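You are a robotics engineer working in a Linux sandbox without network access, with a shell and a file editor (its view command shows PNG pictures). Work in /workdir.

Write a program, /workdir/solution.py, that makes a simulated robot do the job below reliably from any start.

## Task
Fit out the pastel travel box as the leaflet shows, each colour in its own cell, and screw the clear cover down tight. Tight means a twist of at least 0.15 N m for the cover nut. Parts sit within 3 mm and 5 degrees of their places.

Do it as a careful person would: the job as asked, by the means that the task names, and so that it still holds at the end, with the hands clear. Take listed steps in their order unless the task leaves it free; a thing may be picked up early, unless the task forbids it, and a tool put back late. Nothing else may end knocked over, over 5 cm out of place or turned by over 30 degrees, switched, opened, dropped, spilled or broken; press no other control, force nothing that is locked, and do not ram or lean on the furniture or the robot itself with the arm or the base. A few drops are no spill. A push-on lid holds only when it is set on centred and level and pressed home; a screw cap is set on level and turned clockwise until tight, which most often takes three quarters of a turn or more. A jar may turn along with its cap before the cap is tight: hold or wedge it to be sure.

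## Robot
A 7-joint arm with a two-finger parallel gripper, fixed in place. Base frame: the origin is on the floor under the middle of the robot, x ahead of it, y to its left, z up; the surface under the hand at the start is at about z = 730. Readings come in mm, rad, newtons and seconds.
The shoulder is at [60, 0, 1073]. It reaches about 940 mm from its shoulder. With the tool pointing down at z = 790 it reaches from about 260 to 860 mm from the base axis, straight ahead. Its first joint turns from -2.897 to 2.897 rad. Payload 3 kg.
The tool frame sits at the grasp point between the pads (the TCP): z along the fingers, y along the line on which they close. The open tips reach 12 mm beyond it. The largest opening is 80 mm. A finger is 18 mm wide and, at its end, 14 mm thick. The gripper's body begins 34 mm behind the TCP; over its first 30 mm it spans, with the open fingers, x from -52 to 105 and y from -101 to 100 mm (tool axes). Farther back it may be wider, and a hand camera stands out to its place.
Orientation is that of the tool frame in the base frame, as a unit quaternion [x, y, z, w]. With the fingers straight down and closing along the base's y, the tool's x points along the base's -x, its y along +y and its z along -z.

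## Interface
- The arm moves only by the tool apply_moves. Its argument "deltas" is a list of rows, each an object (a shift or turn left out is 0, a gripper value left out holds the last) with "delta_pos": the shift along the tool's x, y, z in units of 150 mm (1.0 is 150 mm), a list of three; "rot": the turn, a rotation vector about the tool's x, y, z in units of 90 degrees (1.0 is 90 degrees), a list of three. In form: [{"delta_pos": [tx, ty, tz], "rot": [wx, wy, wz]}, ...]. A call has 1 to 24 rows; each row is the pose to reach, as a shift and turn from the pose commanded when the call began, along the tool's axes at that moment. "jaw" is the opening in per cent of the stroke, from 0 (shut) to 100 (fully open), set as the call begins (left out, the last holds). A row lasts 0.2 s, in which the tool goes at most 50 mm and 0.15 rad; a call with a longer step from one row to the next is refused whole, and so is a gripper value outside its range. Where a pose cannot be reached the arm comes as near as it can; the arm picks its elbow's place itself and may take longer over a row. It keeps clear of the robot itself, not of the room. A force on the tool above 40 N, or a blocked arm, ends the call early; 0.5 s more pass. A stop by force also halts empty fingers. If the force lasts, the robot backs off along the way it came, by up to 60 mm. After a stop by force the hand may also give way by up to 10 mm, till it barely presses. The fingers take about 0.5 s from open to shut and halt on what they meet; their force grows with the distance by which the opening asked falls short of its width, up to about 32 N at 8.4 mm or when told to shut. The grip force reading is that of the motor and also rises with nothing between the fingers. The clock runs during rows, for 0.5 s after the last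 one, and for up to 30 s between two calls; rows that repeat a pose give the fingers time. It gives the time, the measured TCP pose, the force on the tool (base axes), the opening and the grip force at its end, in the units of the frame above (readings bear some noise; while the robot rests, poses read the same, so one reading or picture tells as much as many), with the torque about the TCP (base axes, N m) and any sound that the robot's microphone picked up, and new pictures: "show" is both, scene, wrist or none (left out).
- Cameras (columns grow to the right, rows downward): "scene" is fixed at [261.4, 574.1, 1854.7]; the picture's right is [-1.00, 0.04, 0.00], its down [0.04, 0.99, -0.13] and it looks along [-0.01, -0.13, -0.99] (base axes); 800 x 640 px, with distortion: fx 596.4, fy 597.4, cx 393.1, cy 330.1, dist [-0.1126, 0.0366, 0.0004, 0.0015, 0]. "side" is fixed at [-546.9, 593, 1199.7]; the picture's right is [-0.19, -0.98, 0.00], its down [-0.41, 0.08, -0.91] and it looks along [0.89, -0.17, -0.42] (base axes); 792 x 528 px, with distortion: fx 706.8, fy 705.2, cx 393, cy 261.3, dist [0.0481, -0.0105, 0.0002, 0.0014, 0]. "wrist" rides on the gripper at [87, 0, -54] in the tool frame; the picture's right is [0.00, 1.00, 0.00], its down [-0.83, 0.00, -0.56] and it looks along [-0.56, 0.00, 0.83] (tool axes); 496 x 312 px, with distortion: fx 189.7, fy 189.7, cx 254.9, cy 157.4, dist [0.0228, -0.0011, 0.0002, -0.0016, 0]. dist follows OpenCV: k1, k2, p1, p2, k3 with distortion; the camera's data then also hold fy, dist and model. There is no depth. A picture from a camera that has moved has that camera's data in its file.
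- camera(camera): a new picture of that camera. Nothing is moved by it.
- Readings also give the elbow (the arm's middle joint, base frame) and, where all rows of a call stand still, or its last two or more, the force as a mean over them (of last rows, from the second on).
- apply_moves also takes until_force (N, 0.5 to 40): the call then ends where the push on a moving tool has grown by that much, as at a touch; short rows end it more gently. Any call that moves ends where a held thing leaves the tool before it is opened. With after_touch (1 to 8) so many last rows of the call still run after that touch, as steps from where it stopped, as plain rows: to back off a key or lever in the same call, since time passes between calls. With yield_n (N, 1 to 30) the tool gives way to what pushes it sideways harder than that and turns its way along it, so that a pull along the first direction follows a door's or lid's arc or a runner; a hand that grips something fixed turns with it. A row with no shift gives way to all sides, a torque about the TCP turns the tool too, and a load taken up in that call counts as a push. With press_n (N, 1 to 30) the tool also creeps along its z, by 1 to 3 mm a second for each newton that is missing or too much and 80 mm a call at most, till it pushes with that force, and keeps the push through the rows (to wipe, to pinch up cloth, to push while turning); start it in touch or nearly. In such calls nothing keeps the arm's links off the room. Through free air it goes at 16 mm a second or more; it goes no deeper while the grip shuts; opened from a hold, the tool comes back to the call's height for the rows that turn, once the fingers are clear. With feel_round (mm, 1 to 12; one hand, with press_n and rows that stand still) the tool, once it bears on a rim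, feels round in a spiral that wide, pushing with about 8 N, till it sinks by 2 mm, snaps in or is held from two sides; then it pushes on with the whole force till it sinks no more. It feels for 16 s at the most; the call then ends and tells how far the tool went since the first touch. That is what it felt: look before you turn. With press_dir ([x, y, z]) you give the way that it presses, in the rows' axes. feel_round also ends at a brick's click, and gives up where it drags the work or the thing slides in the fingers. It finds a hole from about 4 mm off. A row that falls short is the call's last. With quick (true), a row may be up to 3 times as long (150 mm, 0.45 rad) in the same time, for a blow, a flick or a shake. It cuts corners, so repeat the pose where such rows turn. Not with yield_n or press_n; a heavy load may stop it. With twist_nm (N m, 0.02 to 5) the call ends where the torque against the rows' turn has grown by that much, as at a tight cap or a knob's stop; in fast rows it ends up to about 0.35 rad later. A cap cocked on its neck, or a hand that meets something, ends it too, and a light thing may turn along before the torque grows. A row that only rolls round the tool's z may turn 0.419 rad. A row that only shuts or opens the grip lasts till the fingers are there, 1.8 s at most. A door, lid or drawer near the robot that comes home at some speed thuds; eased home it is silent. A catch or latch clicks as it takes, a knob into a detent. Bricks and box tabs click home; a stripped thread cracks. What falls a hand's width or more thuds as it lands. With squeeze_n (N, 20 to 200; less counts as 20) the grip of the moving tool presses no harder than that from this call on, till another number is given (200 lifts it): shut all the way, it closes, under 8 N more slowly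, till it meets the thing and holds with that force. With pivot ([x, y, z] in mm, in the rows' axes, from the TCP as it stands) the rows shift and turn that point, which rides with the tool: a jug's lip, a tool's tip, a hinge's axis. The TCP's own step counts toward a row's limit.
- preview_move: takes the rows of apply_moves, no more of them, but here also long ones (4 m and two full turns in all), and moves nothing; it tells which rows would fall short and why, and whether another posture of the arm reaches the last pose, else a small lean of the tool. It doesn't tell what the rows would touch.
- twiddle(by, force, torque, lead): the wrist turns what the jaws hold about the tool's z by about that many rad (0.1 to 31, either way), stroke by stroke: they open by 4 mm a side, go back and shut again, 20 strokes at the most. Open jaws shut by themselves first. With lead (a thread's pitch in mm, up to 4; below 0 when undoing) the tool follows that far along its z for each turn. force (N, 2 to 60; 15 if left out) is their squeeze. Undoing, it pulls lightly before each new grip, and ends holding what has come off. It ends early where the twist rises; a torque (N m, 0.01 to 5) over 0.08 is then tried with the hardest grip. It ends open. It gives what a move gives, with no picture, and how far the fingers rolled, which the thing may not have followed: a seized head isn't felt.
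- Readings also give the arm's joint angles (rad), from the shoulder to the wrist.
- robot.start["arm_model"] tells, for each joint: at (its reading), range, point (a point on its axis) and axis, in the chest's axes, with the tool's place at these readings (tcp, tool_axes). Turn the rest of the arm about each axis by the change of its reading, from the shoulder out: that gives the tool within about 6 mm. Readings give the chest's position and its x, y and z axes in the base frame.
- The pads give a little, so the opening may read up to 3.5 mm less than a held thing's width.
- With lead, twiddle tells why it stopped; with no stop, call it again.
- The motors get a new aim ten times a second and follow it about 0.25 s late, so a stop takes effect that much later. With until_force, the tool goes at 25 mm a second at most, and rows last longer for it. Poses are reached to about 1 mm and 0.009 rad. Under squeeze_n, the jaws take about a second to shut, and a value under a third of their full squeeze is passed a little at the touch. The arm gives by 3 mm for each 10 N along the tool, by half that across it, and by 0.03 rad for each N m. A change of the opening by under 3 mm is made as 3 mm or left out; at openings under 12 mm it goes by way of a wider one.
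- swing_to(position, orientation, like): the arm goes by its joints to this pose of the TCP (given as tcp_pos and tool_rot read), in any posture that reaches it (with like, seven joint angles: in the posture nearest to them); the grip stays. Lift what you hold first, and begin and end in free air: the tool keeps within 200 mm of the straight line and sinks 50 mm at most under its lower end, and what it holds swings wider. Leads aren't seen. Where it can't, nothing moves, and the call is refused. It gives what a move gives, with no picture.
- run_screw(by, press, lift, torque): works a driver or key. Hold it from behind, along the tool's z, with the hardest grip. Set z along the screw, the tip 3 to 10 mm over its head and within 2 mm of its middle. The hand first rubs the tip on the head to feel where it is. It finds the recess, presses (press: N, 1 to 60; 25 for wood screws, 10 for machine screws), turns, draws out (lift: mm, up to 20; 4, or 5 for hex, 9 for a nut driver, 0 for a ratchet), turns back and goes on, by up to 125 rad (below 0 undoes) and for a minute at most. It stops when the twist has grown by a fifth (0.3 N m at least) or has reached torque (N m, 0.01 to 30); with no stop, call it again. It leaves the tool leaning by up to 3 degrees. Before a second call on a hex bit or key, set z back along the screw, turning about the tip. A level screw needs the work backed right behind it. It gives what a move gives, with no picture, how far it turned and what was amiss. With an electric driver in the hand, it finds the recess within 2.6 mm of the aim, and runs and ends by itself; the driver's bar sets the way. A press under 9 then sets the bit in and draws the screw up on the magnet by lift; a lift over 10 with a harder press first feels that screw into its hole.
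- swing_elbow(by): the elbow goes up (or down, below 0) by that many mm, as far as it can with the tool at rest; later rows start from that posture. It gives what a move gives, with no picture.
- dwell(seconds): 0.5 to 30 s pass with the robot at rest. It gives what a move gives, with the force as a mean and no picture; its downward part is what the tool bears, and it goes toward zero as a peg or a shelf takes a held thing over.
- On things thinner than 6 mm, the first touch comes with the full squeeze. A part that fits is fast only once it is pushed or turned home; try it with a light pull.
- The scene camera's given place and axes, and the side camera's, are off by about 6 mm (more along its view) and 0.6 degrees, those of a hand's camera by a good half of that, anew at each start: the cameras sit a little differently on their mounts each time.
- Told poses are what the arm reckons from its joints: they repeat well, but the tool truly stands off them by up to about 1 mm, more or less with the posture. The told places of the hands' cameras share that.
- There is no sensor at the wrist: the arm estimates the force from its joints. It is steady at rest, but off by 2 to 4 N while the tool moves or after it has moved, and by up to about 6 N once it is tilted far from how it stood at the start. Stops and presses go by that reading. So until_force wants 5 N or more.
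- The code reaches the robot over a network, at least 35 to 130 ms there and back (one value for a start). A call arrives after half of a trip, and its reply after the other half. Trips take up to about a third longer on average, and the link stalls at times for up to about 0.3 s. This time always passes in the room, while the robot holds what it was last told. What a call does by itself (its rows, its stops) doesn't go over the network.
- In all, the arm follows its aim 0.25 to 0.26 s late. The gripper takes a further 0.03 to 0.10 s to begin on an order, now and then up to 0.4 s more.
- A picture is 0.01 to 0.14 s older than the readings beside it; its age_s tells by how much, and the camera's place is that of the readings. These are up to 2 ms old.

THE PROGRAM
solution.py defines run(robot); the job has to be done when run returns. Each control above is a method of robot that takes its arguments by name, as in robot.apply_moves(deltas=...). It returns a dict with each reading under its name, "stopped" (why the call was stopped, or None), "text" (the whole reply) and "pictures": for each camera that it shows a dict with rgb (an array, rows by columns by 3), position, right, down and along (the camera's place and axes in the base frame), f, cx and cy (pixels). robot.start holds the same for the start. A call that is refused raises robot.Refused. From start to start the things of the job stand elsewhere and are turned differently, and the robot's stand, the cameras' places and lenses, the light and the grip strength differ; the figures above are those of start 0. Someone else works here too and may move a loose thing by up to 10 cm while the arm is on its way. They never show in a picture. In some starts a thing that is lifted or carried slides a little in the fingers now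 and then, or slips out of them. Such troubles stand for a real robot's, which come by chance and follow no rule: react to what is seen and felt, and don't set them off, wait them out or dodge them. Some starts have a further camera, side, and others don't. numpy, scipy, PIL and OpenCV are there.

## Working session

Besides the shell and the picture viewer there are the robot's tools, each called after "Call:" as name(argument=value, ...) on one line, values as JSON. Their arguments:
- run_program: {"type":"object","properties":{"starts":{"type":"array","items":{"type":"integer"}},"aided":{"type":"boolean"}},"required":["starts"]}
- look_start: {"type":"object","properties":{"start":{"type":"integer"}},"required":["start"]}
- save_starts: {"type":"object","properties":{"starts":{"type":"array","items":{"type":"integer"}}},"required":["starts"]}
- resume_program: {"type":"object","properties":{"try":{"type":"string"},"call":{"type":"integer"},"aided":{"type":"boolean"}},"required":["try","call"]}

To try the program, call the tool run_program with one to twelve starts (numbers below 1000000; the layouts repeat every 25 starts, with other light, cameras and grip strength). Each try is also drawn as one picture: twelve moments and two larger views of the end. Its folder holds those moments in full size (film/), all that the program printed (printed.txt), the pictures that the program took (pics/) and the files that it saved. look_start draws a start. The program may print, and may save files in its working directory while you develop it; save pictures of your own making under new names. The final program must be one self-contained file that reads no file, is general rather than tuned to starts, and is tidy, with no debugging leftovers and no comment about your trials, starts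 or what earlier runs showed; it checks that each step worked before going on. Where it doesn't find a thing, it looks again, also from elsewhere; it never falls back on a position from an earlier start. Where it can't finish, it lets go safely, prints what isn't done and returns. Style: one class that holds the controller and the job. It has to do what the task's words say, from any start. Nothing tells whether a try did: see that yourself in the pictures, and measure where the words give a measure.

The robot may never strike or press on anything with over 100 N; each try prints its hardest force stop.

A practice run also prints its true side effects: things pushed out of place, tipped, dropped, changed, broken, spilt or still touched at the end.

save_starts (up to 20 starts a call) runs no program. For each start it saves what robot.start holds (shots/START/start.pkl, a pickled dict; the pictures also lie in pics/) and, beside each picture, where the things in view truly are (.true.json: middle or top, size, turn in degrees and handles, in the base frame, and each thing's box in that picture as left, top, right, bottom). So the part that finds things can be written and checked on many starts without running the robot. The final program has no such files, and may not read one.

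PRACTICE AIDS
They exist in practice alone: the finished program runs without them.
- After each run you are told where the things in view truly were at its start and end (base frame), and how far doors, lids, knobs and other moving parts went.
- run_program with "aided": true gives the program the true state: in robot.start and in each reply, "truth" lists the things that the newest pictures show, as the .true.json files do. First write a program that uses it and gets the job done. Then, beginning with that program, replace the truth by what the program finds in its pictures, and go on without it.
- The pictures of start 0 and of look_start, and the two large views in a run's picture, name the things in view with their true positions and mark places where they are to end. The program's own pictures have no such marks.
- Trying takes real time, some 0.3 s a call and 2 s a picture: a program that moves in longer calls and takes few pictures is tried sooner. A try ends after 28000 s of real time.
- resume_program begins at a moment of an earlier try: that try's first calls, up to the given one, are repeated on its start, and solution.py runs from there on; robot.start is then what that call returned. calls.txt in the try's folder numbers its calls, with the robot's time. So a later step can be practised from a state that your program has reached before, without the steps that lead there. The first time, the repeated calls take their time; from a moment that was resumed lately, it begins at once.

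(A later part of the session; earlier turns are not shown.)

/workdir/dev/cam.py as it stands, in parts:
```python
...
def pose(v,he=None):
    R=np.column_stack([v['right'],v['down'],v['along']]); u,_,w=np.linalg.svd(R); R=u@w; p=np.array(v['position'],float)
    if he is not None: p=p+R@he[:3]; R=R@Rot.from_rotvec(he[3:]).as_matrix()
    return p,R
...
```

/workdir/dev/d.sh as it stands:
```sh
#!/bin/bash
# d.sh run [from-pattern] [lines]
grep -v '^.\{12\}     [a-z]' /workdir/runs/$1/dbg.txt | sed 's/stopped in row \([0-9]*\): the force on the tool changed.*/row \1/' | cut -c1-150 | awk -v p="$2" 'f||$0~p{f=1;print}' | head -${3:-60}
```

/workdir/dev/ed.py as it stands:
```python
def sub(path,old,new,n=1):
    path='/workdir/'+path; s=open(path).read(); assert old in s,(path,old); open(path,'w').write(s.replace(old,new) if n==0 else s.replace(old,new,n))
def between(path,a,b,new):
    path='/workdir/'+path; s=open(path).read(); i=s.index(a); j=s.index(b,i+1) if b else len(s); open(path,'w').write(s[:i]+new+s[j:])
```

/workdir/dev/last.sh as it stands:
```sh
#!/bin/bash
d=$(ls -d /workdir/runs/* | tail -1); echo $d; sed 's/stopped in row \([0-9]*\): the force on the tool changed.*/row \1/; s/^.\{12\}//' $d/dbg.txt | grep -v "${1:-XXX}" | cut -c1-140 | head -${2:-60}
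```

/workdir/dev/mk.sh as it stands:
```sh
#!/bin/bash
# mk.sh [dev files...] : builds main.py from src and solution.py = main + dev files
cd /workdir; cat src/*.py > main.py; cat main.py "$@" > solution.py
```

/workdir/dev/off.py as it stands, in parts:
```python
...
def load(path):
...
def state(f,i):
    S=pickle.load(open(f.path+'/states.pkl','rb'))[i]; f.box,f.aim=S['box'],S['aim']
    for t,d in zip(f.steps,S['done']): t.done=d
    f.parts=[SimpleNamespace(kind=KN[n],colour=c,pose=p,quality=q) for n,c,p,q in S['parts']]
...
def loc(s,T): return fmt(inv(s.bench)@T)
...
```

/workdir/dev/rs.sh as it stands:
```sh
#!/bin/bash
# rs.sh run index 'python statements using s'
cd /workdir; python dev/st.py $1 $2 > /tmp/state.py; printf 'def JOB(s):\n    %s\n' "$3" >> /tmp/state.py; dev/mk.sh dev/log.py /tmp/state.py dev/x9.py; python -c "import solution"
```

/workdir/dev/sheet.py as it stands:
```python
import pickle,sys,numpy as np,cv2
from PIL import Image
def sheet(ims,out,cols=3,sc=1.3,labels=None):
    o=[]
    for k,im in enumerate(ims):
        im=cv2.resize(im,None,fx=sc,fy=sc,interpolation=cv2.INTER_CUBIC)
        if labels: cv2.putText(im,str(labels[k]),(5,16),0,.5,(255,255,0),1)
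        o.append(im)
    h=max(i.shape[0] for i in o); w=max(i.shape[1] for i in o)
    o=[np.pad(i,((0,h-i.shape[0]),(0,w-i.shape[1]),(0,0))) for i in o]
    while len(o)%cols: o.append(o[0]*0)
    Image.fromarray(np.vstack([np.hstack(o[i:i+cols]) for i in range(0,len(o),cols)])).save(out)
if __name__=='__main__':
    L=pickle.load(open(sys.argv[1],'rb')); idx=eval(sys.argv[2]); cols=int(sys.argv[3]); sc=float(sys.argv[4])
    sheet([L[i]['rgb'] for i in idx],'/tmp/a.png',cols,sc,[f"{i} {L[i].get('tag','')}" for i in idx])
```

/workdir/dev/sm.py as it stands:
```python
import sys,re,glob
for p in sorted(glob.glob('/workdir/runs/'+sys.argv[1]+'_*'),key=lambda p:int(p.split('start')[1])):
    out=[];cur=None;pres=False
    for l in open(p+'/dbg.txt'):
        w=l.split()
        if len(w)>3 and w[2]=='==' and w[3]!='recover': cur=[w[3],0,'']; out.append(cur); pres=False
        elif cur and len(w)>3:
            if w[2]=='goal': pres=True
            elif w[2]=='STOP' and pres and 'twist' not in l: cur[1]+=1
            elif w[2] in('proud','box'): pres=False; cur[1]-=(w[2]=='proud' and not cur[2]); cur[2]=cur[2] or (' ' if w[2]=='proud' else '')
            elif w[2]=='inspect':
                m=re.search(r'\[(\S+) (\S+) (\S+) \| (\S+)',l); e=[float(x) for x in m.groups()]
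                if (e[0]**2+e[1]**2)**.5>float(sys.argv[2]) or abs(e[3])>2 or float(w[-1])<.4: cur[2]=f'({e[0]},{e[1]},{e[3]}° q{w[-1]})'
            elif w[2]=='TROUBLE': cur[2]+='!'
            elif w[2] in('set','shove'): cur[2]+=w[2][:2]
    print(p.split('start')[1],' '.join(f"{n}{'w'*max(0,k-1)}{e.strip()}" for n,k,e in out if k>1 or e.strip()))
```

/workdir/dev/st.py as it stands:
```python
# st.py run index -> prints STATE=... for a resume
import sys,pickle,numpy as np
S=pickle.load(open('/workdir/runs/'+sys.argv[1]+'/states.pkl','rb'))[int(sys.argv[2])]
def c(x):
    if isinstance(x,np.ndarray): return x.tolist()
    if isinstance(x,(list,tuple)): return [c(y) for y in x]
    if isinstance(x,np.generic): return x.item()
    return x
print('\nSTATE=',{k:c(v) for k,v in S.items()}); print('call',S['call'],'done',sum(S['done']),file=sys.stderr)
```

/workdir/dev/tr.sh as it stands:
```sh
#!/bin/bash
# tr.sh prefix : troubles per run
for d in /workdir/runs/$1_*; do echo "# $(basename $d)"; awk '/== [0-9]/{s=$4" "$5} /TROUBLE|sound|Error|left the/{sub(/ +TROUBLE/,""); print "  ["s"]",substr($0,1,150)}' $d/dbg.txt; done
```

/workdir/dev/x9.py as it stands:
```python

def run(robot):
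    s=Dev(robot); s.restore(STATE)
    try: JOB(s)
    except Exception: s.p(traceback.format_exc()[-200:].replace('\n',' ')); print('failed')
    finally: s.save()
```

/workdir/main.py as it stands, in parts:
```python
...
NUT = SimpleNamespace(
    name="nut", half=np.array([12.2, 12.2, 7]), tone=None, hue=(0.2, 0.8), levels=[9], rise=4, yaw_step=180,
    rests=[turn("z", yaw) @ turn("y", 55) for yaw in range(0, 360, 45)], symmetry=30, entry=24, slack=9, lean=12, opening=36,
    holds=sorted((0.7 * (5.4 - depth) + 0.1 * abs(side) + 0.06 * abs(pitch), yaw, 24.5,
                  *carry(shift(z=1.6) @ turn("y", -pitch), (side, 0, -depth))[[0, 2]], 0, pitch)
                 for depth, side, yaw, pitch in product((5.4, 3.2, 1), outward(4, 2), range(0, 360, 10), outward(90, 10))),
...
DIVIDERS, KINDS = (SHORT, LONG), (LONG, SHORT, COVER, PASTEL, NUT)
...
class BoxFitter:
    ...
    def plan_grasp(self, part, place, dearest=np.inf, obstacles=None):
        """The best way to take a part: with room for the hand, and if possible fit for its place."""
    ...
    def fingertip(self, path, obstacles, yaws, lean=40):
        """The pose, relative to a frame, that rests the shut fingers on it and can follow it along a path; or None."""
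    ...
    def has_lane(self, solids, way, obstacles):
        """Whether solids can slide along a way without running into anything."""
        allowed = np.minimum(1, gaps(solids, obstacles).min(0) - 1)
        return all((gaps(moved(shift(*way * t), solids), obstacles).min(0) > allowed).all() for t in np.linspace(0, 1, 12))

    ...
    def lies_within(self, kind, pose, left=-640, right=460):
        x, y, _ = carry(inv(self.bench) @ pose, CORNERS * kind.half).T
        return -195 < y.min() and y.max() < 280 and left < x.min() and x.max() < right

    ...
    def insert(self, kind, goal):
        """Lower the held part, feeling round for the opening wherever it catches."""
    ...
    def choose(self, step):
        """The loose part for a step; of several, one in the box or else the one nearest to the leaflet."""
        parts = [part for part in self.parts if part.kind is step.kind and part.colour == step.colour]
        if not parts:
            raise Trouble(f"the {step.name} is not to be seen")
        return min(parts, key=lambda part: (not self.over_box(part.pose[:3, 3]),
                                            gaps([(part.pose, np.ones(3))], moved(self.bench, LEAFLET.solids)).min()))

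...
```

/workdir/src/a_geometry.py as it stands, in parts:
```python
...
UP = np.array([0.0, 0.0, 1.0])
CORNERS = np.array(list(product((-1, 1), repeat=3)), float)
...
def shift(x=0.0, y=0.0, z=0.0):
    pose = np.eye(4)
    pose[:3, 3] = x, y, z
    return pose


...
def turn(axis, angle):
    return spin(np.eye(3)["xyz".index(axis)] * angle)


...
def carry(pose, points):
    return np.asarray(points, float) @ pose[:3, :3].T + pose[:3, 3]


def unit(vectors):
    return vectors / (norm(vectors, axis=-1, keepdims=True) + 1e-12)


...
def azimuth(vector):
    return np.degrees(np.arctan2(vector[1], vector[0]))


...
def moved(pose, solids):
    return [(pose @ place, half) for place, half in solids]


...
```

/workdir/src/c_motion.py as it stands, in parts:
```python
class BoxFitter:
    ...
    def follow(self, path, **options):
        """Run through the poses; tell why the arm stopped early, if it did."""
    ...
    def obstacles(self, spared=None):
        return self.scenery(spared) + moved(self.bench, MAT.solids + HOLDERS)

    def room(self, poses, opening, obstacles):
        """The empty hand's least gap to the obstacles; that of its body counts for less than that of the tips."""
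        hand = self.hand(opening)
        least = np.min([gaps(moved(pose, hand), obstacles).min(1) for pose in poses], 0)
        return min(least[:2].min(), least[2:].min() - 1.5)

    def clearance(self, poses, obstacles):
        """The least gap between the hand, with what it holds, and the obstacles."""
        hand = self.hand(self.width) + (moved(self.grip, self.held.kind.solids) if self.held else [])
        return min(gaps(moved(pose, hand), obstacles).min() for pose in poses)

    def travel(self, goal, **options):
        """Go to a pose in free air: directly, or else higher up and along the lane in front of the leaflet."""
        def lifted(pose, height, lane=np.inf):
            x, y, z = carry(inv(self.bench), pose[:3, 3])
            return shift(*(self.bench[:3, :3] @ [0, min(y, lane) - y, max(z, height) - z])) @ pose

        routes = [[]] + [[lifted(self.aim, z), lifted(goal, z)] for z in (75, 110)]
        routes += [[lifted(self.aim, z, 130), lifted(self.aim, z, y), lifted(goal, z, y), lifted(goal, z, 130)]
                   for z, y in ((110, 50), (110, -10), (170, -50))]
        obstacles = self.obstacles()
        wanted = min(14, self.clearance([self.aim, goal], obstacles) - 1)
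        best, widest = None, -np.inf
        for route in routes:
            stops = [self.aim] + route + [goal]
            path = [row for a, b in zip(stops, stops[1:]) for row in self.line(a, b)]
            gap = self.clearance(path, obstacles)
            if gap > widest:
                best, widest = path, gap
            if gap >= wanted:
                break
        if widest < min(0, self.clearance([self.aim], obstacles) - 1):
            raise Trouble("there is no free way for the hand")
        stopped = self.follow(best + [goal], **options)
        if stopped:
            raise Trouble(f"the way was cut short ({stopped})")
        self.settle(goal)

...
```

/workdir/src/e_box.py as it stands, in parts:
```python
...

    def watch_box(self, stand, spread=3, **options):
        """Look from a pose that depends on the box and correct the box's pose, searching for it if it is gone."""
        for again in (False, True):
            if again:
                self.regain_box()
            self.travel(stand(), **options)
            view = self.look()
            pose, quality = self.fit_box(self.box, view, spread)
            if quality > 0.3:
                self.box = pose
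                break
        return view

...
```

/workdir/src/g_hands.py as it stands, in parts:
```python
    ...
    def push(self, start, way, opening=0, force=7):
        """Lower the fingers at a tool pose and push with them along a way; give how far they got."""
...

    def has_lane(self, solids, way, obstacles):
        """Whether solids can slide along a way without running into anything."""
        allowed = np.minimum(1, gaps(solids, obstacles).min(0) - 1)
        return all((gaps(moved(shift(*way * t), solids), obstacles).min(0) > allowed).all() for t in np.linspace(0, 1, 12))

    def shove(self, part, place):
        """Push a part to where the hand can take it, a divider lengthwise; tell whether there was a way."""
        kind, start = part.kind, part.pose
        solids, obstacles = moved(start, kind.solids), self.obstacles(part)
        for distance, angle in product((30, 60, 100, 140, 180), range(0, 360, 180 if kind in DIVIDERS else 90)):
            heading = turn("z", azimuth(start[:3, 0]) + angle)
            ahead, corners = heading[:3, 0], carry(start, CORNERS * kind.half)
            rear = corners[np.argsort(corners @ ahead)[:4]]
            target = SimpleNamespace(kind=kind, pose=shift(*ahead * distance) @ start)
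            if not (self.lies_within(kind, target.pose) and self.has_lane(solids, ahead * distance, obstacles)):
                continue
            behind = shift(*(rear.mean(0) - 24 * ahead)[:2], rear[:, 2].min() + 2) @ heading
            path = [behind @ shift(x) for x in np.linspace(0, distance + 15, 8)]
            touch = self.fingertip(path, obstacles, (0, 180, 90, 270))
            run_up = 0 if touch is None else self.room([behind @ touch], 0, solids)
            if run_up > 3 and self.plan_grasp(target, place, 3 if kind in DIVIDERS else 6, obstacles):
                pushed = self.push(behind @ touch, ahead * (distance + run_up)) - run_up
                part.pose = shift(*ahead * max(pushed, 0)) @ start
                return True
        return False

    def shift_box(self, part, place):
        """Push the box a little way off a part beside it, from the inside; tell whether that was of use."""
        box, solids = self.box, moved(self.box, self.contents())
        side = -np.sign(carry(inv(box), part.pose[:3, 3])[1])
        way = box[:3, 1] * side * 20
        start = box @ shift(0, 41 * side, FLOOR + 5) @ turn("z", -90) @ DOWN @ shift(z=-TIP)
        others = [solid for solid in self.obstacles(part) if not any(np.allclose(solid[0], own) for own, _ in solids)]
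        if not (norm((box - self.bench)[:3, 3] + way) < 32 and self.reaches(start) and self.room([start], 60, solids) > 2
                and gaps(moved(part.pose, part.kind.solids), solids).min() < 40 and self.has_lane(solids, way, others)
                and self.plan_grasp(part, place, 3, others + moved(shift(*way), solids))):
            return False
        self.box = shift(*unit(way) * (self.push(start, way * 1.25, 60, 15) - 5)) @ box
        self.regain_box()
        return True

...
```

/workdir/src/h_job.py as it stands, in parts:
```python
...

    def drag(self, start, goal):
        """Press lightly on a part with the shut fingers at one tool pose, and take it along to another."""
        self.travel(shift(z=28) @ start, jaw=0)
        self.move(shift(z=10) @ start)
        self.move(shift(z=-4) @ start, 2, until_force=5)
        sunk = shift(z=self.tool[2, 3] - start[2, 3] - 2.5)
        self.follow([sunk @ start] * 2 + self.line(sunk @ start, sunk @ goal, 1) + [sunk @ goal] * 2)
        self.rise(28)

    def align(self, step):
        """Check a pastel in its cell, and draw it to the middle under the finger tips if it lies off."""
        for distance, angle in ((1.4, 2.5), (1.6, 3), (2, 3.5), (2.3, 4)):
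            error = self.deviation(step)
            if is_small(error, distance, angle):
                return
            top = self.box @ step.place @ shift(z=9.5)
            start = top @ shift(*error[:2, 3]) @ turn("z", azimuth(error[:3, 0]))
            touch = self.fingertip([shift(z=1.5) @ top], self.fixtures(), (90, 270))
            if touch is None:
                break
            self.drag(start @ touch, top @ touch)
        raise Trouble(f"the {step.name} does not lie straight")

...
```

```bash
cd /workdir && dev/tr.sh 039 | cut -c1-130 | uniq -c -f3 | head -40; python dev/sm.py 039 1.8; head -50 runs/039_start50/dbg.txt | cut -c1-120 | grep -v "box \["
```

```text
      1 # 039_start46
      1   [14 grey]  370  494.4 the pastel is not where it was
      1   [19 nut]  744  963.9 the nut is not to be seen
      1   [19 nut]  818 1103.9 the nut is not where it was
      1 # 039_start47
      1   [3 long]  176  279.7 the long divider does not go in
      3 # 039_start48
      1   [0 short]  145  297.4 the hand cannot get at the short divider
      1   [0 short]  200  416.6 the hand cannot get at the short divider
      1   [0 short]  328  708.7 the hand cannot get at the short divider
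      1   [0 short]  455  996.3 the hand cannot get at the short divider
      1   [0 short]  584 1275.8 the hand cannot get at the short divider
      1   [0 short]  713 1533.7 the hand cannot get at the short divider
      4 # 039_start51
      1   [17 cover]  542  793.0 the cover does not go in
      1   [18 nut]  638  938.7    STOP [250.8 26.9 98.5 | -81.6 p-0.3 r-0.3] F [ 3.  -0.8  2.1] w 0.0 stopped in row 5: the held thing lef
      1   [18 nut]  638  938.7 the way was cut short (stopped in row 5: the held thing left the tool; the commanded pose is now the measur
      2 # 039_start58
      1   [12 purple]  376  566.6 the hand cannot get at the pastel
      1   [12 purple]  434  659.4 the hand cannot get at the pastel
      1   [12 purple]  488  748.3 the hand cannot get at the pastel
      1   [12 purple]  543  838.3 the hand cannot get at the pastel
      1   [12 purple]  600  926.9 the hand cannot get at the pastel
      1   [12 purple]  655 1018.6 the hand cannot get at the pastel
      1 # 039_start62
  28   38.9  STOP [0.1 -0.1 21.6 | -89.8 p-0.1 r0.1] F [ 0.1 -1.6  2.6] w 0.0 stopped in row 8: the force on the tool ch
  67   83.1  survey 20 to pic 29
  67   83.1      long divider 0.6 [0.2 -119.1 8.3 | 0.0 p-0.1 r-0.1]
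  67   83.1      long divider 0.46 [0.2 -156.0 7.4 | -0.0 p-0.2 r-3.8]
  67   83.1      short divider 0.55 [-117.2 134.4 8.4 | 0.2 p0.0 r0.1]
  67   83.1      short divider 0.59 [-432.0 102.2 6.6 | 171.1 p-7.2 r-1.2]
  67   83.1      short divider 0.5 [103.8 118.2 8.5 | -0.0 p0.0 r0.1]
  67   83.1      cover 0.65 [283.0 0.0 2.7 | 90.1 p0.0 r-0.1]
  67   83.1      black 0.78 [-278.0 36.0 9.8 | 169.0 p-0.0 r0.0]
  67   83.1      brown 0.72 [-451.5 -111.5 0.9 | 78.4 p-0.0 r0.0]
  67   83.1      yellow 0.66 [-293.1 -19.7 9.4 | -0.1 p0.0 r0.1]
  67   83.1      purple 0.67 [-211.4 40.3 9.3 | -4.2 p-0.0 r0.1]
  67   83.1      blue 0.67 [-355.2 -14.9 9.6 | 97.0 p0.0 r0.0]
  67   83.1      green 0.65 [-390.1 -155.1 9.5 | 111.9 p-0.0 r0.0]
  67   83.1      orange 0.62 [-326.1 -151.9 9.5 | 102.6 p-0.1 r0.0]
  67   83.1      pink 0.64 [-415.3 -29.1 9.7 | 136.6 p0.0 r-0.0]
  67   83.1      red 0.57 [-232.0 -173.4 9.3 | 74.8 p-0.1 r-0.0]
  67   83.1      teal 0.54 [-269.8 183.3 9.3 | 131.2 p0.1 r-0.1]
  67   83.1      grey 0.57 [-329.3 98.0 9.2 | 118.9 p0.0 r-0.0]
  67   83.1      white 0.47 [-270.2 -83.7 9.2 | 125.7 p-0.0 r-0.0]
  67   83.1      nut 0.72 [416.3 50.1 7.2 | 0.0 p0.0 r-0.0]
  67   83.1      nut 0.68 [409.4 -17.8 7.1 | -0.0 p0.0 r0.0]
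  67   83.1  == 0 short divider real 161
  67   83.1    no grasp [-117.2 134.4 8.4 | 0.2 p0.0 r0.1] 40.8
  69  113.7    locate [30]  [-116.8 134.7 8.2 | 0.2 p0.0 r0.0] 0.62
  72  121.1    locate [31] teal [-268.7 183.7 9.4 | 132.0 p-0.0 r-0.0] 0.72
  74  122.9    locate [31, 32] teal [-268.7 183.7 9.4 | 132.3 p-0.0 r-0.1] 0.69
  78  128.4    take [-277.7 175.6 23.2 | -138.0 p-20.0 r-0.0] gap 7.8 cost 6.7 direct False t 1.6 w 49.2 [-7.2 -0.0 17.1
  78  128.4    set down [-200.0 -70.0 9.5 | 102.4 p0.0 r0.0]
  82  134.2    STOP [-213.1 -72.4 23.1 | -167.6 p-20.2 r-0.1] F [0.6 0.7 1.9] w 49.2 stopped in row 5: the force on the 
  84  136.6    no grasp [-116.8 134.7 8.2 | 0.2 p0.0 r0.0] 59.3
  86  154.4    locate [33]  [-117.1 134.6 8.1 | 0.2 p0.0 r0.0] 0.61
  88  160.7    locate [34] purple [-211.3 40.1 9.4 | -4.3 p0.0 r-0.0] 0.8
  90  162.4    locate [34, 35] purple [-211.4 40.0 9.6 | -4.4 p-0.0 r-0.0] 0.69
  94  167.7    take [-211.3 40.1 23.9 | -4.3 p0.0 r0.0] gap 11.9 cost 0.0 direct True t 0.0 w 18.2 [0.9 -0.0 14.6 | 0.0 
  94  167.7    set down [-160.0 -130.0 9.5 | 85.7 p0.0 r0.0]
  97  176.1    STOP [-160.3 -130.4 24.5 | 85.3 p-0.1 r-0.0] F [ 0.6 -0.4  0.5] w 18.2 stopped in row 5: the force on the
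  99  178.3    no grasp [-117.1 134.6 8.1 | 0.2 p0.0 r0.0] 30.3
 102  200.0    locate [36]  [-117.3 134.8 8.1 | 0.3 p0.0 r0.0] 0.62
 104  206.2    locate [37] black [-278.3 36.1 9.5 | 169.0 p0.0 r0.0] 0.83
 106  207.9    locate [37, 38] black [-278.5 36.0 9.6 | 168.8 p0.0 r0.0] 0.71
 110  213.5    take [-278.3 36.1 24.0 | -11.0 p-0.0 r0.0] gap 12.0 cost 0.0 direct True t 0.0 w 18.2 [0.3 -0.0 14.3 | 18
 110  213.5    set down [-300.0 30.0 9.5 | 168.9 p0.0 r0.0]
 113  219.3    STOP [-300.2 30.4 24.2 | -11.2 p0.1 r-0.1] F [0.4 0.2 2.1] w 18.2 stopped in row 5: the force on the tool
 115  221.5    no grasp [-117.3 134.8 8.1 | 0.3 p0.0 r0.0] 17.7
 117  237.8    locate [39]  [-117.1 134.6 8.2 | 0.2 p-0.0 r0.0] 0.62
 119  243.9    locate [40] black [-300.0 30.0 9.4 | 168.7 p0.0 r0.0] 0.83
 121  245.6    locate [40, 41] black [-300.1 30.0 9.6 | 168.8 p0.0 r0.0] 0.72
 125  251.2    take [-300.0 30.0 23.9 | -11.3 p-0.0 r0.0] gap 10.5 cost 0.0 direct True t 0.0 w 18.2 [0.5 -0.0 13.9 | 18Traceback (most recent call last):
  File "/workdir/dev/sm.py", line 13, in <module>
    if (e[0]**2+e[1]**2)**.5>float(sys.argv[2]) or abs(e[3])>2 or float(w[-1])<.4: cur[2]=f'({e[0]},{e[1]},{e[3]}° q{w[-1]})'
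                                                                  ~~~~~^^^^^^^
ValueError: could not convert string to float: 'yellow'
```

```bash
cd /workdir && dev/d.sh 039_start59 "== 12 purple" 24 | cut -c1-130; grep -m1 purple runs/039_start59/dbg.txt
```

```text
 357  539.1  == 12 purple real 639
 357  539.1    no grasp [-270.8 174.7 9.9 | 169.4 p0.0 r-0.1] 1.1
 359  543.6    locate [94] purple [-270.5 175.4 9.5 | 169.8 p-0.0 r-0.0] 0.69
 361  547.5    locate [95] grey [-297.2 63.1 7.2 | 2.6 p0.5 r-1.1] 0.46
 363  548.9    locate [95, 96] grey [-296.6 62.9 9.3 | 3.3 p-0.0 r0.0] 0.37
 365  550.2    locate [95, 97] grey [-295.9 63.3 9.4 | 3.0 p-0.0 r0.0] 0.38
 369  556.0    take [-296.6 62.9 23.8 | 3.3 p-0.0 r-0.0] gap 11.8 cost 0.0 direct True t 0.0 w 18.2 [-1.0 -0.0 13.5 | 0.0 p0.0 r-0
 369  556.0    set down [-220.0 -30.0 9.5 | -27.1 p0.0 r0.0]
 372  560.8    STOP [-219.3 -34.0 23.1 | -26.8 p0.0 r0.0] F [2.  1.4 0.2] w 18.2 row 5
 374  563.2    no grasp [-270.5 175.4 9.5 | 169.8 p-0.0 r-0.0] 0.6
 376  566.6    locate [98] purple [-270.7 175.5 9.5 | 169.8 p-0.0 r-0.0] 0.72
 376  566.6    no grasp [-270.7 175.5 9.5 | 169.8 p-0.0 r-0.0] 0.7
 376  566.6    take [-296.6 62.9 23.8 | 3.3 p-0.0 r-0.0] gap 11.8 cost 0.0 direct True t 0.7 w 40.2 
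 376  566.6    TROUBLE the hand cannot get at the pastel
 376  566.6  == recover
 380  573.1  box [99] [0.3 0.0 0.0 | 0.0 p0.0 r0.0] 0.68 0.68 
 380  573.1  box [99] [0.3 0.0 0.0 | 0.0 p0.0 r0.0] 0.68 0.68 
 380  573.1  regain 99 [0.3 0.0 0.0 | 0.0 p0.0 r0.0]
 432  640.1  survey 8 to pic 123
 432  640.1  == 12 purple real 739
 432  640.1    no grasp [-270.9 175.5 9.6 | 169.5 p0.1 r-0.1] 0.3
 434  659.4    locate [124] purple [-270.4 176.3 9.5 | 169.8 p-0.0 r-0.0] 0.71
 434  659.4    no grasp [-270.4 176.3 9.5 | 169.8 p-0.0 r-0.0] 0.6
 434  659.4    take [-296.4 63.2 23.8 | 3.3 p-0.0 r-0.0] gap 11.8 cost 0.0 direct True t 0.6 w 40.2 
  65   79.0      purple 0.66 [-270.8 174.7 9.9 | 169.4 p0.0 r-0.1]
```

```bash
cd /workdir && sed -i 's/float(w\[-1\])<.4: cur\[2\]=f.({e\[0\]},{e\[1\]},{e\[3\]}° q{w\[-1\]})./(q:=float(l.split("] ")[1].split()[0]))<.4: cur[2]=f"({e[0]},{e[1]},{e[3]}° q{q})"/' dev/sm.py; python dev/sm.py 039 1.5; cat > /tmp/v.py <<'E'
import sys; sys.path.insert(0,'/workdir/dev')
from off import *
f,V=load('039_start50'); g,W=load('039_start59')
sheet([V[30].rgb,V[21].rgb,W[94].rgb,W[20].rgb],'/tmp/a.png',2,1.3)
E
python /tmp/v.py
```

```text
46 14! 14(-0.8,1.3,0.8° q0.57) 18w 19! 19se!
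47 3wwwww!se 16(0.3,0.1,0.7° q0.36)
48 3w 14(-0.5,0.8,-0.7° q0.35) 17www
49 3ww 12(-1.3,1.0,0.3° q0.8) 16(-1.5,0.7,1.7° q0.61)
50 0sesesesese! 0! 0sesesesese! 0sesesesese! 0sesesesese! 0sesesesese!
51 10(-1.5,0.8,-0.1° q0.7) 14(-0.1,1.3,0.0° q0.33) 16(-0.2,1.4,-3.0° q0.55) 17w
52 12se 14(0.1,0.3,1.1° q0.39)
53 10se 14(-1.3,0.9,-0.5° q0.57)
54 3ww 5se 10(2.5,0.8,-0.1° q0.62) 14se 15(3.6,0.7,-0.6° q0.48) 17wwwww!se 18!
58 9(1.4,0.8,-0.2° q0.55) 14(0.6,0.3,2.2° q0.58) 16(1.6,-0.1,0.2° q0.76)
59 0w 1w 10se 12se! 12! 12! 12! 12! 12!
62 10(1.7,-0.2,0.4° q0.64) 17wwwww 19se
```

View /tmp/a.png

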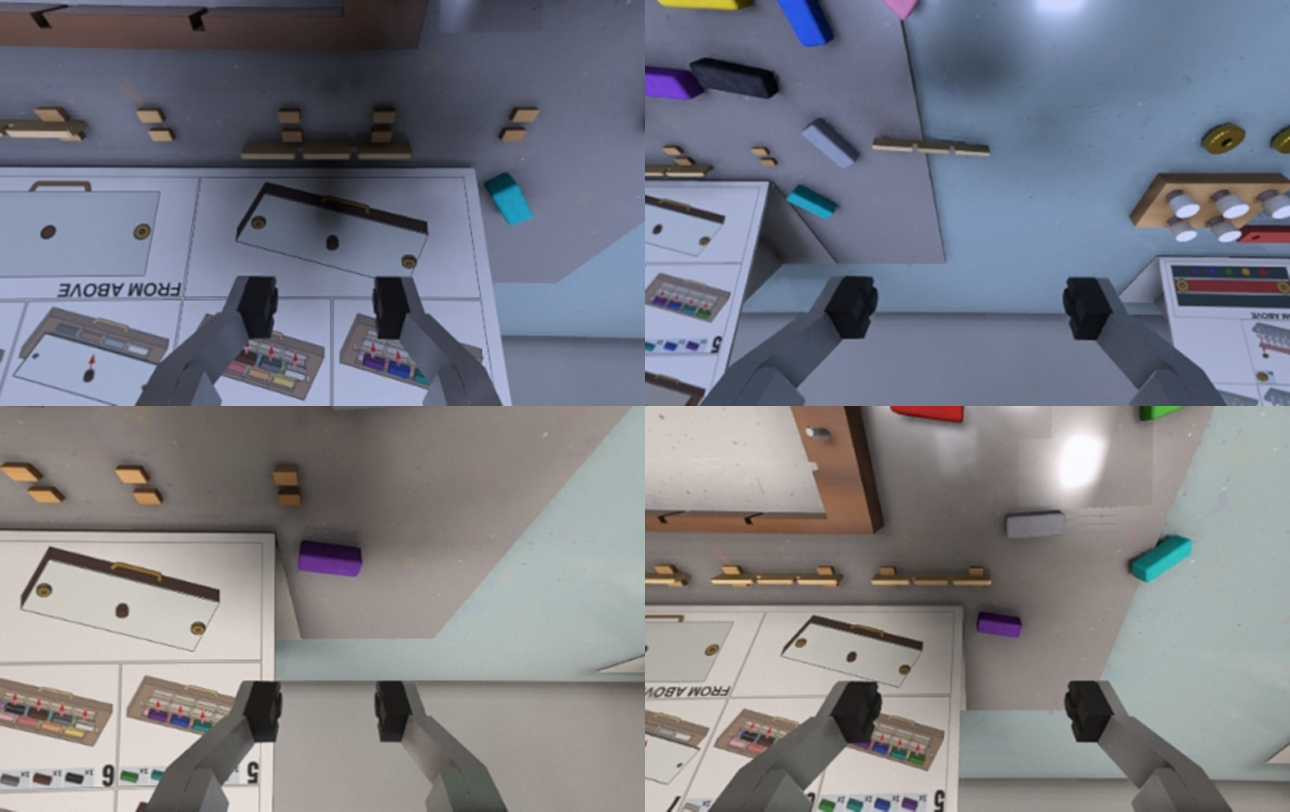

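```bash
cd /workdir && cat dev/lay.py | head -40; cat > /tmp/v.py <<'E'
import sys; sys.path.insert(0,'/workdir/dev')
from off import *
for run,i in (('039_start50',0),('039_start59',13)):
    f,V=load(run); state(f,i); f.width=40; st=[s for s in f.steps if not s.done][0]; part=f.choose(st); print(run,loc(f,part.pose))
    kind,start=part.kind,part.pose; solids,obstacles=moved(start,kind.solids),f.obstacles(part)
    for distance,angle in product((60,100,140,180),range(0,360,180 if kind in DIVIDERS else 90)):
        heading = turn("z", azimuth(start[:3, 0]) + angle); ahead, corners = heading[:3, 0], carry(start, CORNERS * kind.half); rear = corners[np.argsort(corners @ ahead)[:4]]
        target = SimpleNamespace(kind=kind, pose=shift(*ahead * distance) @ start)
        if not (f.lies_within(kind, target.pose) and f.has_lane(solids, ahead * distance, obstacles)): continue
        o=[]
        for back,h in ((24,2),(24,8),(36,8)):
            behind = shift(*(rear.mean(0) - back * ahead)[:2], rear[:, 2].min() + h) @ heading
            path = [behind @ shift(x) for x in np.linspace(0, distance + 15, 8)]
            touch = f.fingertip(path, obstacles, (0, 180, 90, 270))
            o.append(None if touch is None else (loc(f,behind@touch)[-18:],round(float(f.room([behind @ touch], 0, solids)),1)))
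        g=f.plan_grasp(target, st.place, 6, obstacles); print(distance,angle,o,g and round(g.cost,1))
E
python /tmp/v.py
```

```text
import sys; sys.path.insert(0,'/workdir/dev')
from off import *
def layout(n):
    T=[]
    for m in (n,n+25):
        for p in glob.glob(f'/workdir/shots/{m}/pics/*.true.json'):
            J=json.load(open(p)); J=J if isinstance(J,list) else J.get('things',J)
            for t in J:
                c=t.get('centre') or t.get('middle')
                if m==n and c and not any(u['name']==t['name'] and norm(np.subtract(u['c'],c))<8 for u in T): T.append(dict(t,c=c))
    S=pickle.load(open(f'/workdir/shots/{n}/start.pkl','rb')); f=BoxFitter(SimpleNamespace(start=S))
    b=[t for t in T if 'box' in t['name']][0]; B=shift(*b['c'][:2],738.4)@turn('z',b['yaw'])
    if B[:3,1]@(B[:3,3]-f.shoulder)<0: B=B@turn('z',180)
    f.box=f.bench=B@shift(0,10)
    for t in T:
        k=KN.get(t['name'].replace('jumbo ',''))
        if k:
            P=shift(*t['c'])@turn('z',t['yaw']); tilt=t.get('tilt',0)
            if k is not PASTEL and tilt>45: P=P@turn('x',90)
            if tilt<3 or tilt>80: z=abs(P[2,:3])@k.half; P[2,3]=738.4+z-(8.3 if P[2,3]-z<734 else 0)
            f.parts.append(SimpleNamespace(kind=k,pose=P,colour=None,tilt=tilt))
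    return f
if __name__=='__main__':
  for n in range(25):
    f=layout(n); out=[]
    for p in f.parts:
        if p.kind is PASTEL: continue
        x,y,z=carry(inv(f.bench),p.pose[:3,3])
        if min(abs(y-118),abs(y+119),abs(y+155))<1.6 and abs(wrap(azimuth((inv(f.bench)@p.pose)[:3,0]),180))<1.5: continue
        g=f.plan_grasp(p,f.steps[0 if p.kind is SHORT else 3].place)
        if g is None or g.cost>2.5 or p.tilt>5: out.append(f"{p.kind.name[:1]}({x:.0f},{y:.0f},{wrap(azimuth((inv(f.bench)@p.pose)[:3,0]),180):.0f}° t{p.tilt} R{norm((p.pose[:3,3]-f.shoulder)[:2]):.0f}) {g and round(g.cost,1)}")
    print(n,sum(p.kind is not PASTEL for p in f.parts),*out)
039_start50 [-117.1 134.5 8.4 | 0.2 p0.0 r0.1]
60 0 [None, ('-89.8 p-10.0 r0.0]', 10.0), ('-89.8 p-10.0 r0.0]', 14.3)] None
60 180 [None, ('| 90.2 p30.0 r0.0]', 10.0), ('-89.8 p-20.0 r0.0]', 14.3)] None
100 0 [None, ('-89.8 p-10.0 r0.0]', 10.0), ('-89.8 p-10.0 r0.0]', 14.3)] None
100 180 [None, ('| 90.2 p30.0 r0.0]', 10.0), ('| 90.2 p30.0 r0.0]', 14.6)] 2.3
140 0 [None, ('| 90.2 p30.0 r0.0]', 10.0), ('-89.8 p-10.0 r0.0]', 14.3)] None
140 180 [None, ('| 90.2 p30.0 r0.0]', 10.0), ('| 90.2 p30.0 r0.0]', 14.6)] 0.4
180 0 [None, ('| 90.2 p30.0 r0.0]', 10.0), ('| 90.2 p30.0 r0.0]', 14.6)] None
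180 180 [None, ('| 90.2 p30.0 r0.0]', 10.0), ('| 90.2 p30.0 r0.0]', 14.6)] 0.0
039_start59 [-270.8 175.3 9.6 | 169.5 p0.1 r-0.1]
60 0 [None, None, None] None
60 270 [None, None, None] None
100 0 [None, None, None] None
140 0 [None, None, None] None
180 0 [None, None, None] None
```

```bash
cd /workdir && python - <<'E'
import sys,pickle; sys.path.insert(0,'dev')
from ed import *
between('src/g_hands.py','    def shove(self, part, place):','    def shift_box','''    def lanes(self, part, place):
        """The ways by which a part can slide, a divider only lengthwise, to where the hand can take it."""
        kind, obstacles = part.kind, self.obstacles(part)
        for distance, angle in product((30, 60, 100, 140, 180), range(0, 360, 180 if kind in DIVIDERS else 45)):
            way = turn("z", azimuth(part.pose[:3, 0]) + angle)[:3, 0] * distance
            target = SimpleNamespace(kind=kind, pose=shift(*way) @ part.pose)
            if (self.lies_within(kind, target.pose) and self.has_lane(moved(part.pose, kind.solids), way, obstacles)
                    and self.plan_grasp(target, place, 3 if kind in DIVIDERS else 7, obstacles)):
                yield way, angle % 90 == 0

    def shove(self, part, place):
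        """Push a part from behind, or draw it under the finger tips, into the open; tell whether there was a way."""
        def along(frame, way):
            return [shift(*way * t) @ frame for t in np.linspace(0, 1, 8)]

        kind, obstacles = part.kind, self.obstacles(part)
        corners = carry(part.pose, CORNERS * kind.half)
        for way, square in self.lanes(part, place):
            ahead, heading = unit(way), turn("z", azimuth(way))
            rear = corners[np.argsort(corners @ ahead)[:4]]
            for height in (2, 8) * square:
                behind = shift(*(rear.mean(0) - 24 * ahead)[:2], rear[:, 2].min() + height) @ heading
                touch = self.fingertip(along(behind, way + 15 * ahead), obstacles, (0, 180, 90, 270))
                run_up = 0 if touch is None else self.room([behind @ touch], 0, moved(part.pose, kind.solids))
                if run_up > 3:
                    pushed = self.push(behind @ touch, way + ahead * run_up) - run_up
                    part.pose = shift(*ahead * max(pushed, 0)) @ part.pose
                    return True
            top = shift(*(part.pose[:3, 3] + UP * kind.half[2] - 3 * ahead)) @ turn("z", azimuth(part.pose[:3, 0]))
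            touch = None if kind in DIVIDERS else self.fingertip(along(top, way), obstacles, (90, 270, 60, 120, 240, 300))
            if touch is not None:
                self.drag(top @ touch, shift(*way) @ top @ touch)
                part.pose = shift(*way) @ part.pose
                return True
        return False

''')
s=open('src/h_job.py').read(); i=s.index('    def drag(self'); j=s.index('    def align('); d=s[i:j]; open('src/h_job.py','w').write(s[:i]+s[j:])
sub('src/g_hands.py','    def has_lane(',d+'    def has_lane(')
E
dev/rs.sh 039_start59 12 'globals().update(ATTEMPTS=3); [s.persist(s.install,t) for t in s.steps[12:13]]'
```

```text
call 357 done 12
```

Call:
resume_program(try="039_start59", call=357)

```text
start 59: the program ran to its end; ended at 701 s after 114 calls; force stops 0; side effects: none; picture: runs/040_start59/film.png
truly, at the start (base frame, mm): pastel travel box middle [442.0, 446.0, 764.0], turned -45.0 degrees; short divider middle [391.0, 678.0, 747.0], turned -45.0 degrees; short divider middle [499.0, 570.0, 747.0], turned -45.0 degrees; short divider middle [606.0, 462.0, 747.0], turned -45.0 degrees; long divider middle [306.0, 334.0, 747.0], turned 129.0 degrees; long divider middle [365.0, 369.0, 747.0], turned -45.0 degrees; jumbo pastel middle [71.0, 764.0, 739.0], turned 91.0 degrees; jumbo pastel middle [134.0, 551.0, 748.0], turned 11.0 degrees; jumbo pastel middle [286.0, 588.0, 748.0], turned -51.0 degrees; jumbo pastel middle [86.0, 592.0, 748.0], turned 13.0 degrees; jumbo pastel middle [157.0, 708.0, 748.0], turned -24.0 degrees; jumbo pastel middle [218.0, 820.0, 748.0], turned -14.0 degrees; jumbo pastel middle [35.0, 705.0, 739.0], turned -1.0 degrees; jumbo pastel middle [382.0, 768.0,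 748.0], turned -56.0 degrees; jumbo pastel middle [214.0, 539.0, 748.0], turned 50.0 degrees; jumbo pastel middle [285.0, 707.0, 748.0], turned -41.0 degrees
truly, at the end (base frame, mm): pastel travel box middle [444.0, 447.0, 764.0], turned -45.0 degrees; short divider middle [406.0, 500.0, 755.0], turned -135.0 degrees; short divider middle [451.0, 454.0, 755.0], turned -135.0 degrees; short divider middle [496.0, 409.0, 755.0], turned 45.0 degrees; long divider middle [438.0, 441.0, 755.0], turned 135.0 degrees; long divider middle [464.0, 468.0, 755.0], turned -45.0 degrees; jumbo pastel middle [411.0, 549.0, 756.0], turned 135.0 degrees; jumbo pastel middle [456.0, 504.0, 756.0], turned -45.0 degrees; jumbo pastel middle [500.0, 457.0, 756.0], turned -45.0 degrees; jumbo pastel middle [545.0, 413.0, 756.0], turned -45.0 degrees; jumbo pastel middle [384.0, 522.0, 756.0], turned -46.0 degrees; jumbo pastel middle [429.0, 476.0, 756.0], turned -45.0 degrees; jumbo pastel middle [473.0, 431.0, 756.0], turned -45.0 degrees; jumbo pastel middle [382.0, 768.0, 748.0], turned -56.0 degrees; jumbo pastel middle [214.0, 539.0, 748.0], turned 50.0 degrees; jumbo pastel middle [285.0, 707.0, 748.0], turned -41.0 degrees
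failed
```

```bash
cd /workdir && dev/last.sh "box \[\|grip " 40; dev/rs.sh 039_start50 0 'globals().update(ATTEMPTS=3); [s.persist(s.install,t) for t in s.steps[:3]]'
```

```text
/workdir/runs/040_start59
 == 12 purple real 0
   no grasp [-270.8 174.7 9.9 | 169.4 p0.0 r-0.1] 0.4
   locate [0] purple [-270.7 175.8 9.5 | 169.6 p-0.0 r-0.0] 0.68
   drag [-267.9 179.3 33.9 | 79.6 p30.0 r0.0] -> [-292.6 162.3 33.9 | 79.6 p30.0 r0.0]
   TROUBLE there is no free way for the hand
 == recover
 regain 1 [0.4 0.3 0.0 | -0.0 p0.0 r0.0]
 survey 8 to pic 25
     cover 0.65 [283.1 -0.1 2.8 | 90.0 p0.1 r0.0]
     brown 0.66 [-391.8 -82.8 9.8 | 85.1 p0.0 r0.0]
     purple 0.64 [-271.0 175.4 9.5 | 169.4 p0.0 r-0.1]
     black 0.67 [-292.5 -79.7 9.8 | 1.6 p0.0 r-0.0]
     grey 0.53 [-296.2 63.0 9.2 | 3.6 p-0.0 r0.1]
     white 0.49 [-226.6 -105.0 9.6 | 94.8 p-0.0 r0.0]
     nut 0.69 [390.2 -48.9 7.3 | 0.0 p0.0 r-0.0]
     nut 0.69 [411.0 25.3 7.3 | 0.0 p0.0 r-0.0]
 == 12 purple real 52
   no grasp [-271.0 175.4 9.5 | 169.4 p0.0 r-0.1] 0.3
   locate [26] purple [-271.0 176.0 9.5 | 169.7 p-0.0 r-0.0] 0.7
   drag [-268.2 179.5 33.9 | 79.7 p30.0 r0.0] -> [-292.8 162.4 33.9 | 79.7 p30.0 r0.0]
   TROUBLE there is no free way for the hand
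 == recover
 regain 27 [-0.2 -0.2 0.0 | 0.0 p0.0 r0.0]
 survey 8 to pic 51
     cover 0.66 [283.0 0.0 3.0 | 90.1 p0.0 r-0.0]
     black 0.69 [-292.4 -79.6 9.7 | 1.6 p0.0 r-0.0]
     brown 0.68 [-391.7 -83.0 9.7 | 85.3 p-0.0 r0.0]
     purple 0.63 [-270.8 175.0 9.8 | 169.5 p0.0 r-0.1]
     grey 0.55 [-295.7 62.7 9.9 | 3.5 p-0.0 r0.1]
     white 0.46 [-226.5 -105.0 9.7 | 94.3 p-0.0 r0.0]
     nut 0.72 [411.0 25.5 7.4 | 0.0 p0.0 r-0.0]
     nut 0.67 [390.2 -48.9 7.4 | -0.0 p0.0 r0.0]
 == 12 purple real 102
   no grasp [-270.8 175.0 9.8 | 169.5 p0.0 r-0.1] 0.2
   locate [52] purple [-270.8 175.5 9.5 | 169.7 p-0.0 r-0.0] 0.72
   drag [-268.0 179.0 33.9 | 79.7 p30.0 r0.0] -> [-292.7 161.9 33.9 | 79.7 p30.0 r0.0]
   TROUBLE there is no free way for the hand
 w=0)     ~~~~~~~~~~~^^^^^^^^^^^^^^^^^^^^^^^^^^^^   File "solution.py", line 410, in travel     raise Trouble("there is no free way for the call 67 done 0
```

```bash
cd /workdir && grep -n "travel(.*jaw\|watch_box(.*jaw\|clearance(" src/*.py | cut -c1-170
```

```text
src/c_motion.py:110:    def clearance(self, poses, obstacles):
src/c_motion.py:125:        wanted = min(14, self.clearance([self.aim, goal], obstacles) - 1)
src/c_motion.py:130:            gap = self.clearance(path, obstacles)
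src/c_motion.py:135:        if widest < min(0, self.clearance([self.aim], obstacles) - 1):
src/e_box.py:50:        self.travel(spot @ shift(z=-45), jaw=0)
src/e_box.py:104:            if self.reaches(pose) and self.clearance([pose], obstacles) > 20:
src/g_hands.py:47:        self.travel(self.vantage(part.pose[:3, 3], yaw, 130 + part.kind.half[0] / 3), jaw=50)
src/g_hands.py:72:            self.travel(grasp.tool @ shift(z=-45), jaw=grasp.opening / 0.8)
src/g_hands.py:172:        self.travel(shift(z=35) @ start, jaw=opening / 0.8)
src/g_hands.py:183:        self.travel(shift(z=28) @ start, jaw=0)
src/h_job.py:46:        self.travel(shift(z=28) @ pose, jaw=0)
src/h_job.py:109:            view = self.watch_box(lambda: over(50), 4, jaw=NUT.opening / 0.8)
```

```bash
cd /workdir && python - <<'E'
import sys,pickle; sys.path.insert(0,'dev')
from ed import *
sub('src/c_motion.py','''    def clearance(self, poses, obstacles):
        """The least gap between the hand, with what it holds, and the obstacles."""
        hand = self.hand(self.width) +''','''    def clearance(self, poses, opening, obstacles):
        """The least gap between the hand, with what it holds, and the obstacles."""
        hand = self.hand(opening) +''')
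sub('src/c_motion.py','    def travel(self, goal, **options):','    def travel(self, goal, opening=None):')
sub('src/c_motion.py','''        obstacles = self.obstacles()
        wanted = min(14, self.clearance([self.aim, goal], obstacles) - 1)''','''        obstacles, width = self.obstacles(), self.width if opening is None else opening
        wanted = min(14, self.clearance([self.aim, goal], width, obstacles) - 1)''')
sub('src/c_motion.py','self.clearance(path, obstacles)','self.clearance(path, width, obstacles)')
sub('src/c_motion.py','self.clearance([self.aim], obstacles)','self.clearance([self.aim], width, obstacles)')
sub('src/c_motion.py','self.follow(best + [goal], **options)','self.follow(best + [goal], **({} if opening is None else {"jaw": opening / 0.8}))')
sub('src/e_box.py','shift(z=-45), jaw=0)','shift(z=-45), 0)')
sub('src/e_box.py','self.clearance([pose], obstacles)','self.clearance([pose], self.width, obstacles)')
sub('src/e_box.py','def watch_box(self, stand, spread=3, **options):','def watch_box(self, stand, spread=3, opening=None):')
sub('src/e_box.py','self.travel(stand(), **options)','self.travel(stand(), opening)')
sub('src/g_hands.py','/ 3), jaw=50)','/ 3), opening=40)')
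sub('src/g_hands.py','jaw=grasp.opening / 0.8)','grasp.opening)')
sub('src/g_hands.py','@ start, jaw=opening / 0.8)','@ start, opening)')
sub('src/g_hands.py','shift(z=28) @ start, jaw=0)','shift(z=28) @ start, opening=0)')
sub('src/e_box.py','shift(z=-45), 0)','shift(z=-45), opening=0)')
sub('src/h_job.py','shift(z=28) @ pose, jaw=0)','shift(z=28) @ pose, opening=0)')
sub('src/h_job.py','4, jaw=NUT.opening / 0.8)','4, NUT.opening)')
E
dev/rs.sh 039_start59 12 'globals().update(ATTEMPTS=2); [s.persist(s.install,t) for t in s.steps[12:13]]'
```

```text
call 357 done 12
```

Call:
resume_program(try="039_start59", call=357)

```text
start 59: the program ran to its end; ended at 610 s after 42 calls; force stops 0; side effects: none; picture: runs/041_start59/film.png
truly, at the start (base frame, mm): pastel travel box middle [442.0, 446.0, 764.0], turned -45.0 degrees; short divider middle [391.0, 678.0, 747.0], turned -45.0 degrees; short divider middle [499.0, 570.0, 747.0], turned -45.0 degrees; short divider middle [606.0, 462.0, 747.0], turned -45.0 degrees; long divider middle [306.0, 334.0, 747.0], turned 129.0 degrees; long divider middle [365.0, 369.0, 747.0], turned -45.0 degrees; jumbo pastel middle [71.0, 764.0, 739.0], turned 91.0 degrees; jumbo pastel middle [134.0, 551.0, 748.0], turned 11.0 degrees; jumbo pastel middle [286.0, 588.0, 748.0], turned -51.0 degrees; jumbo pastel middle [86.0, 592.0, 748.0], turned 13.0 degrees; jumbo pastel middle [157.0, 708.0, 748.0], turned -24.0 degrees; jumbo pastel middle [218.0, 820.0, 748.0], turned -14.0 degrees; jumbo pastel middle [35.0, 705.0, 739.0], turned -1.0 degrees; jumbo pastel middle [382.0, 768.0, 748.0], turned -56.0 degrees; jumbo pastel middle [214.0, 539.0, 748.0], turned 50.0 degrees; jumbo pastel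 middle [285.0, 707.0, 748.0], turned -41.0 degrees
truly, at the end (base frame, mm): pastel travel box middle [444.0, 447.0, 764.0], turned -45.0 degrees; short divider middle [406.0, 500.0, 755.0], turned -135.0 degrees; short divider middle [451.0, 454.0, 755.0], turned -135.0 degrees; short divider middle [496.0, 409.0, 755.0], turned 45.0 degrees; long divider middle [438.0, 441.0, 755.0], turned 135.0 degrees; long divider middle [464.0, 468.0, 755.0], turned -45.0 degrees; jumbo pastel middle [411.0, 549.0, 756.0], turned 135.0 degrees; jumbo pastel middle [456.0, 504.0, 756.0], turned -45.0 degrees; jumbo pastel middle [500.0, 457.0, 756.0], turned -45.0 degrees; jumbo pastel middle [545.0, 413.0, 756.0], turned -45.0 degrees; jumbo pastel middle [384.0, 522.0, 756.0], turned -46.0 degrees; jumbo pastel middle [429.0, 476.0, 756.0], turned -45.0 degrees; jumbo pastel middle [473.0, 431.0, 756.0], turned -45.0 degrees; jumbo pastel middle [518.0, 387.0, 756.0], turned -45.0 degrees; jumbo pastel middle [214.0, 539.0, 748.0], turned 50.0 degrees; jumbo pastel middle [285.0, 707.0, 748.0], turned -41.0 degrees
```

```bash
cd /workdir && dev/last.sh "box \[\|grip \|^     [a-z]" 30; dev/rs.sh 039_start50 0 'globals().update(ATTEMPTS=2); [s.persist(s.install,t) for t in s.steps[:3]]'
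```

```text
/workdir/runs/041_start59
 == 12 purple real 0
   no grasp [-270.8 174.7 9.9 | 169.4 p0.0 r-0.1] 0.3
   locate [0] purple [-270.7 175.6 9.5 | 170.0 p-0.0 r-0.0] 0.7
   drag [-268.0 179.1 33.9 | 80.0 p30.0 r0.0] -> [-292.5 161.9 33.9 | 80.0 p30.0 r0.0]
   STOP [-269.2 175.8 35.1 | 80.2 p30.2 r0.2] F [-0.2  1.8 -0.7] w 0.0 row 8
   locate [1] purple [-295.4 158.7 9.4 | 169.3 p0.0 r-0.0] 0.65
   locate [1, 2] purple [-295.6 158.6 9.5 | 169.3 p0.0 r-0.1] 0.59
   take [-302.2 154.9 23.2 | -8.6 p-9.8 r-12.2] gap 4.0 cost 5.3 direct False t 0.3 w 18.8 [7.9 -0.0 13.0 | 180.0 p10.0 r0.0]
   set down [-220.0 50.0 9.5 | -130.9 p0.0 r0.0]
   STOP [-223.9 42.9 24.4 | 49.2 p-10.1 r0.1] F [ 1.1  0.4 -1.6] w 18.3 row 5
   locate [3] purple [-218.3 50.9 9.4 | -130.5 p0.0 r0.0] 0.79
   locate [3, 4] purple [-218.4 51.0 9.4 | -130.9 p-0.0 r0.0] 0.69
   take [-218.3 50.9 23.9 | -130.5 p0.0 r-0.0] gap 6.4 cost 0.1 direct True t 0.0 w 18.2 [0.8 -0.0 14.3 | 0.0 p0.0 r-0.0]
   goal [96.8 -0.5 43.2 | -179.9 p0.1 r-0.1] off [-0.4 0.1 -14.7 | -0.0 p0.3 r-0.0]
   inspect 7 [-0.5 0.5 -0.1 | -0.2 p0.0 r0.0] 0.58 purplecall 67 done 0
```

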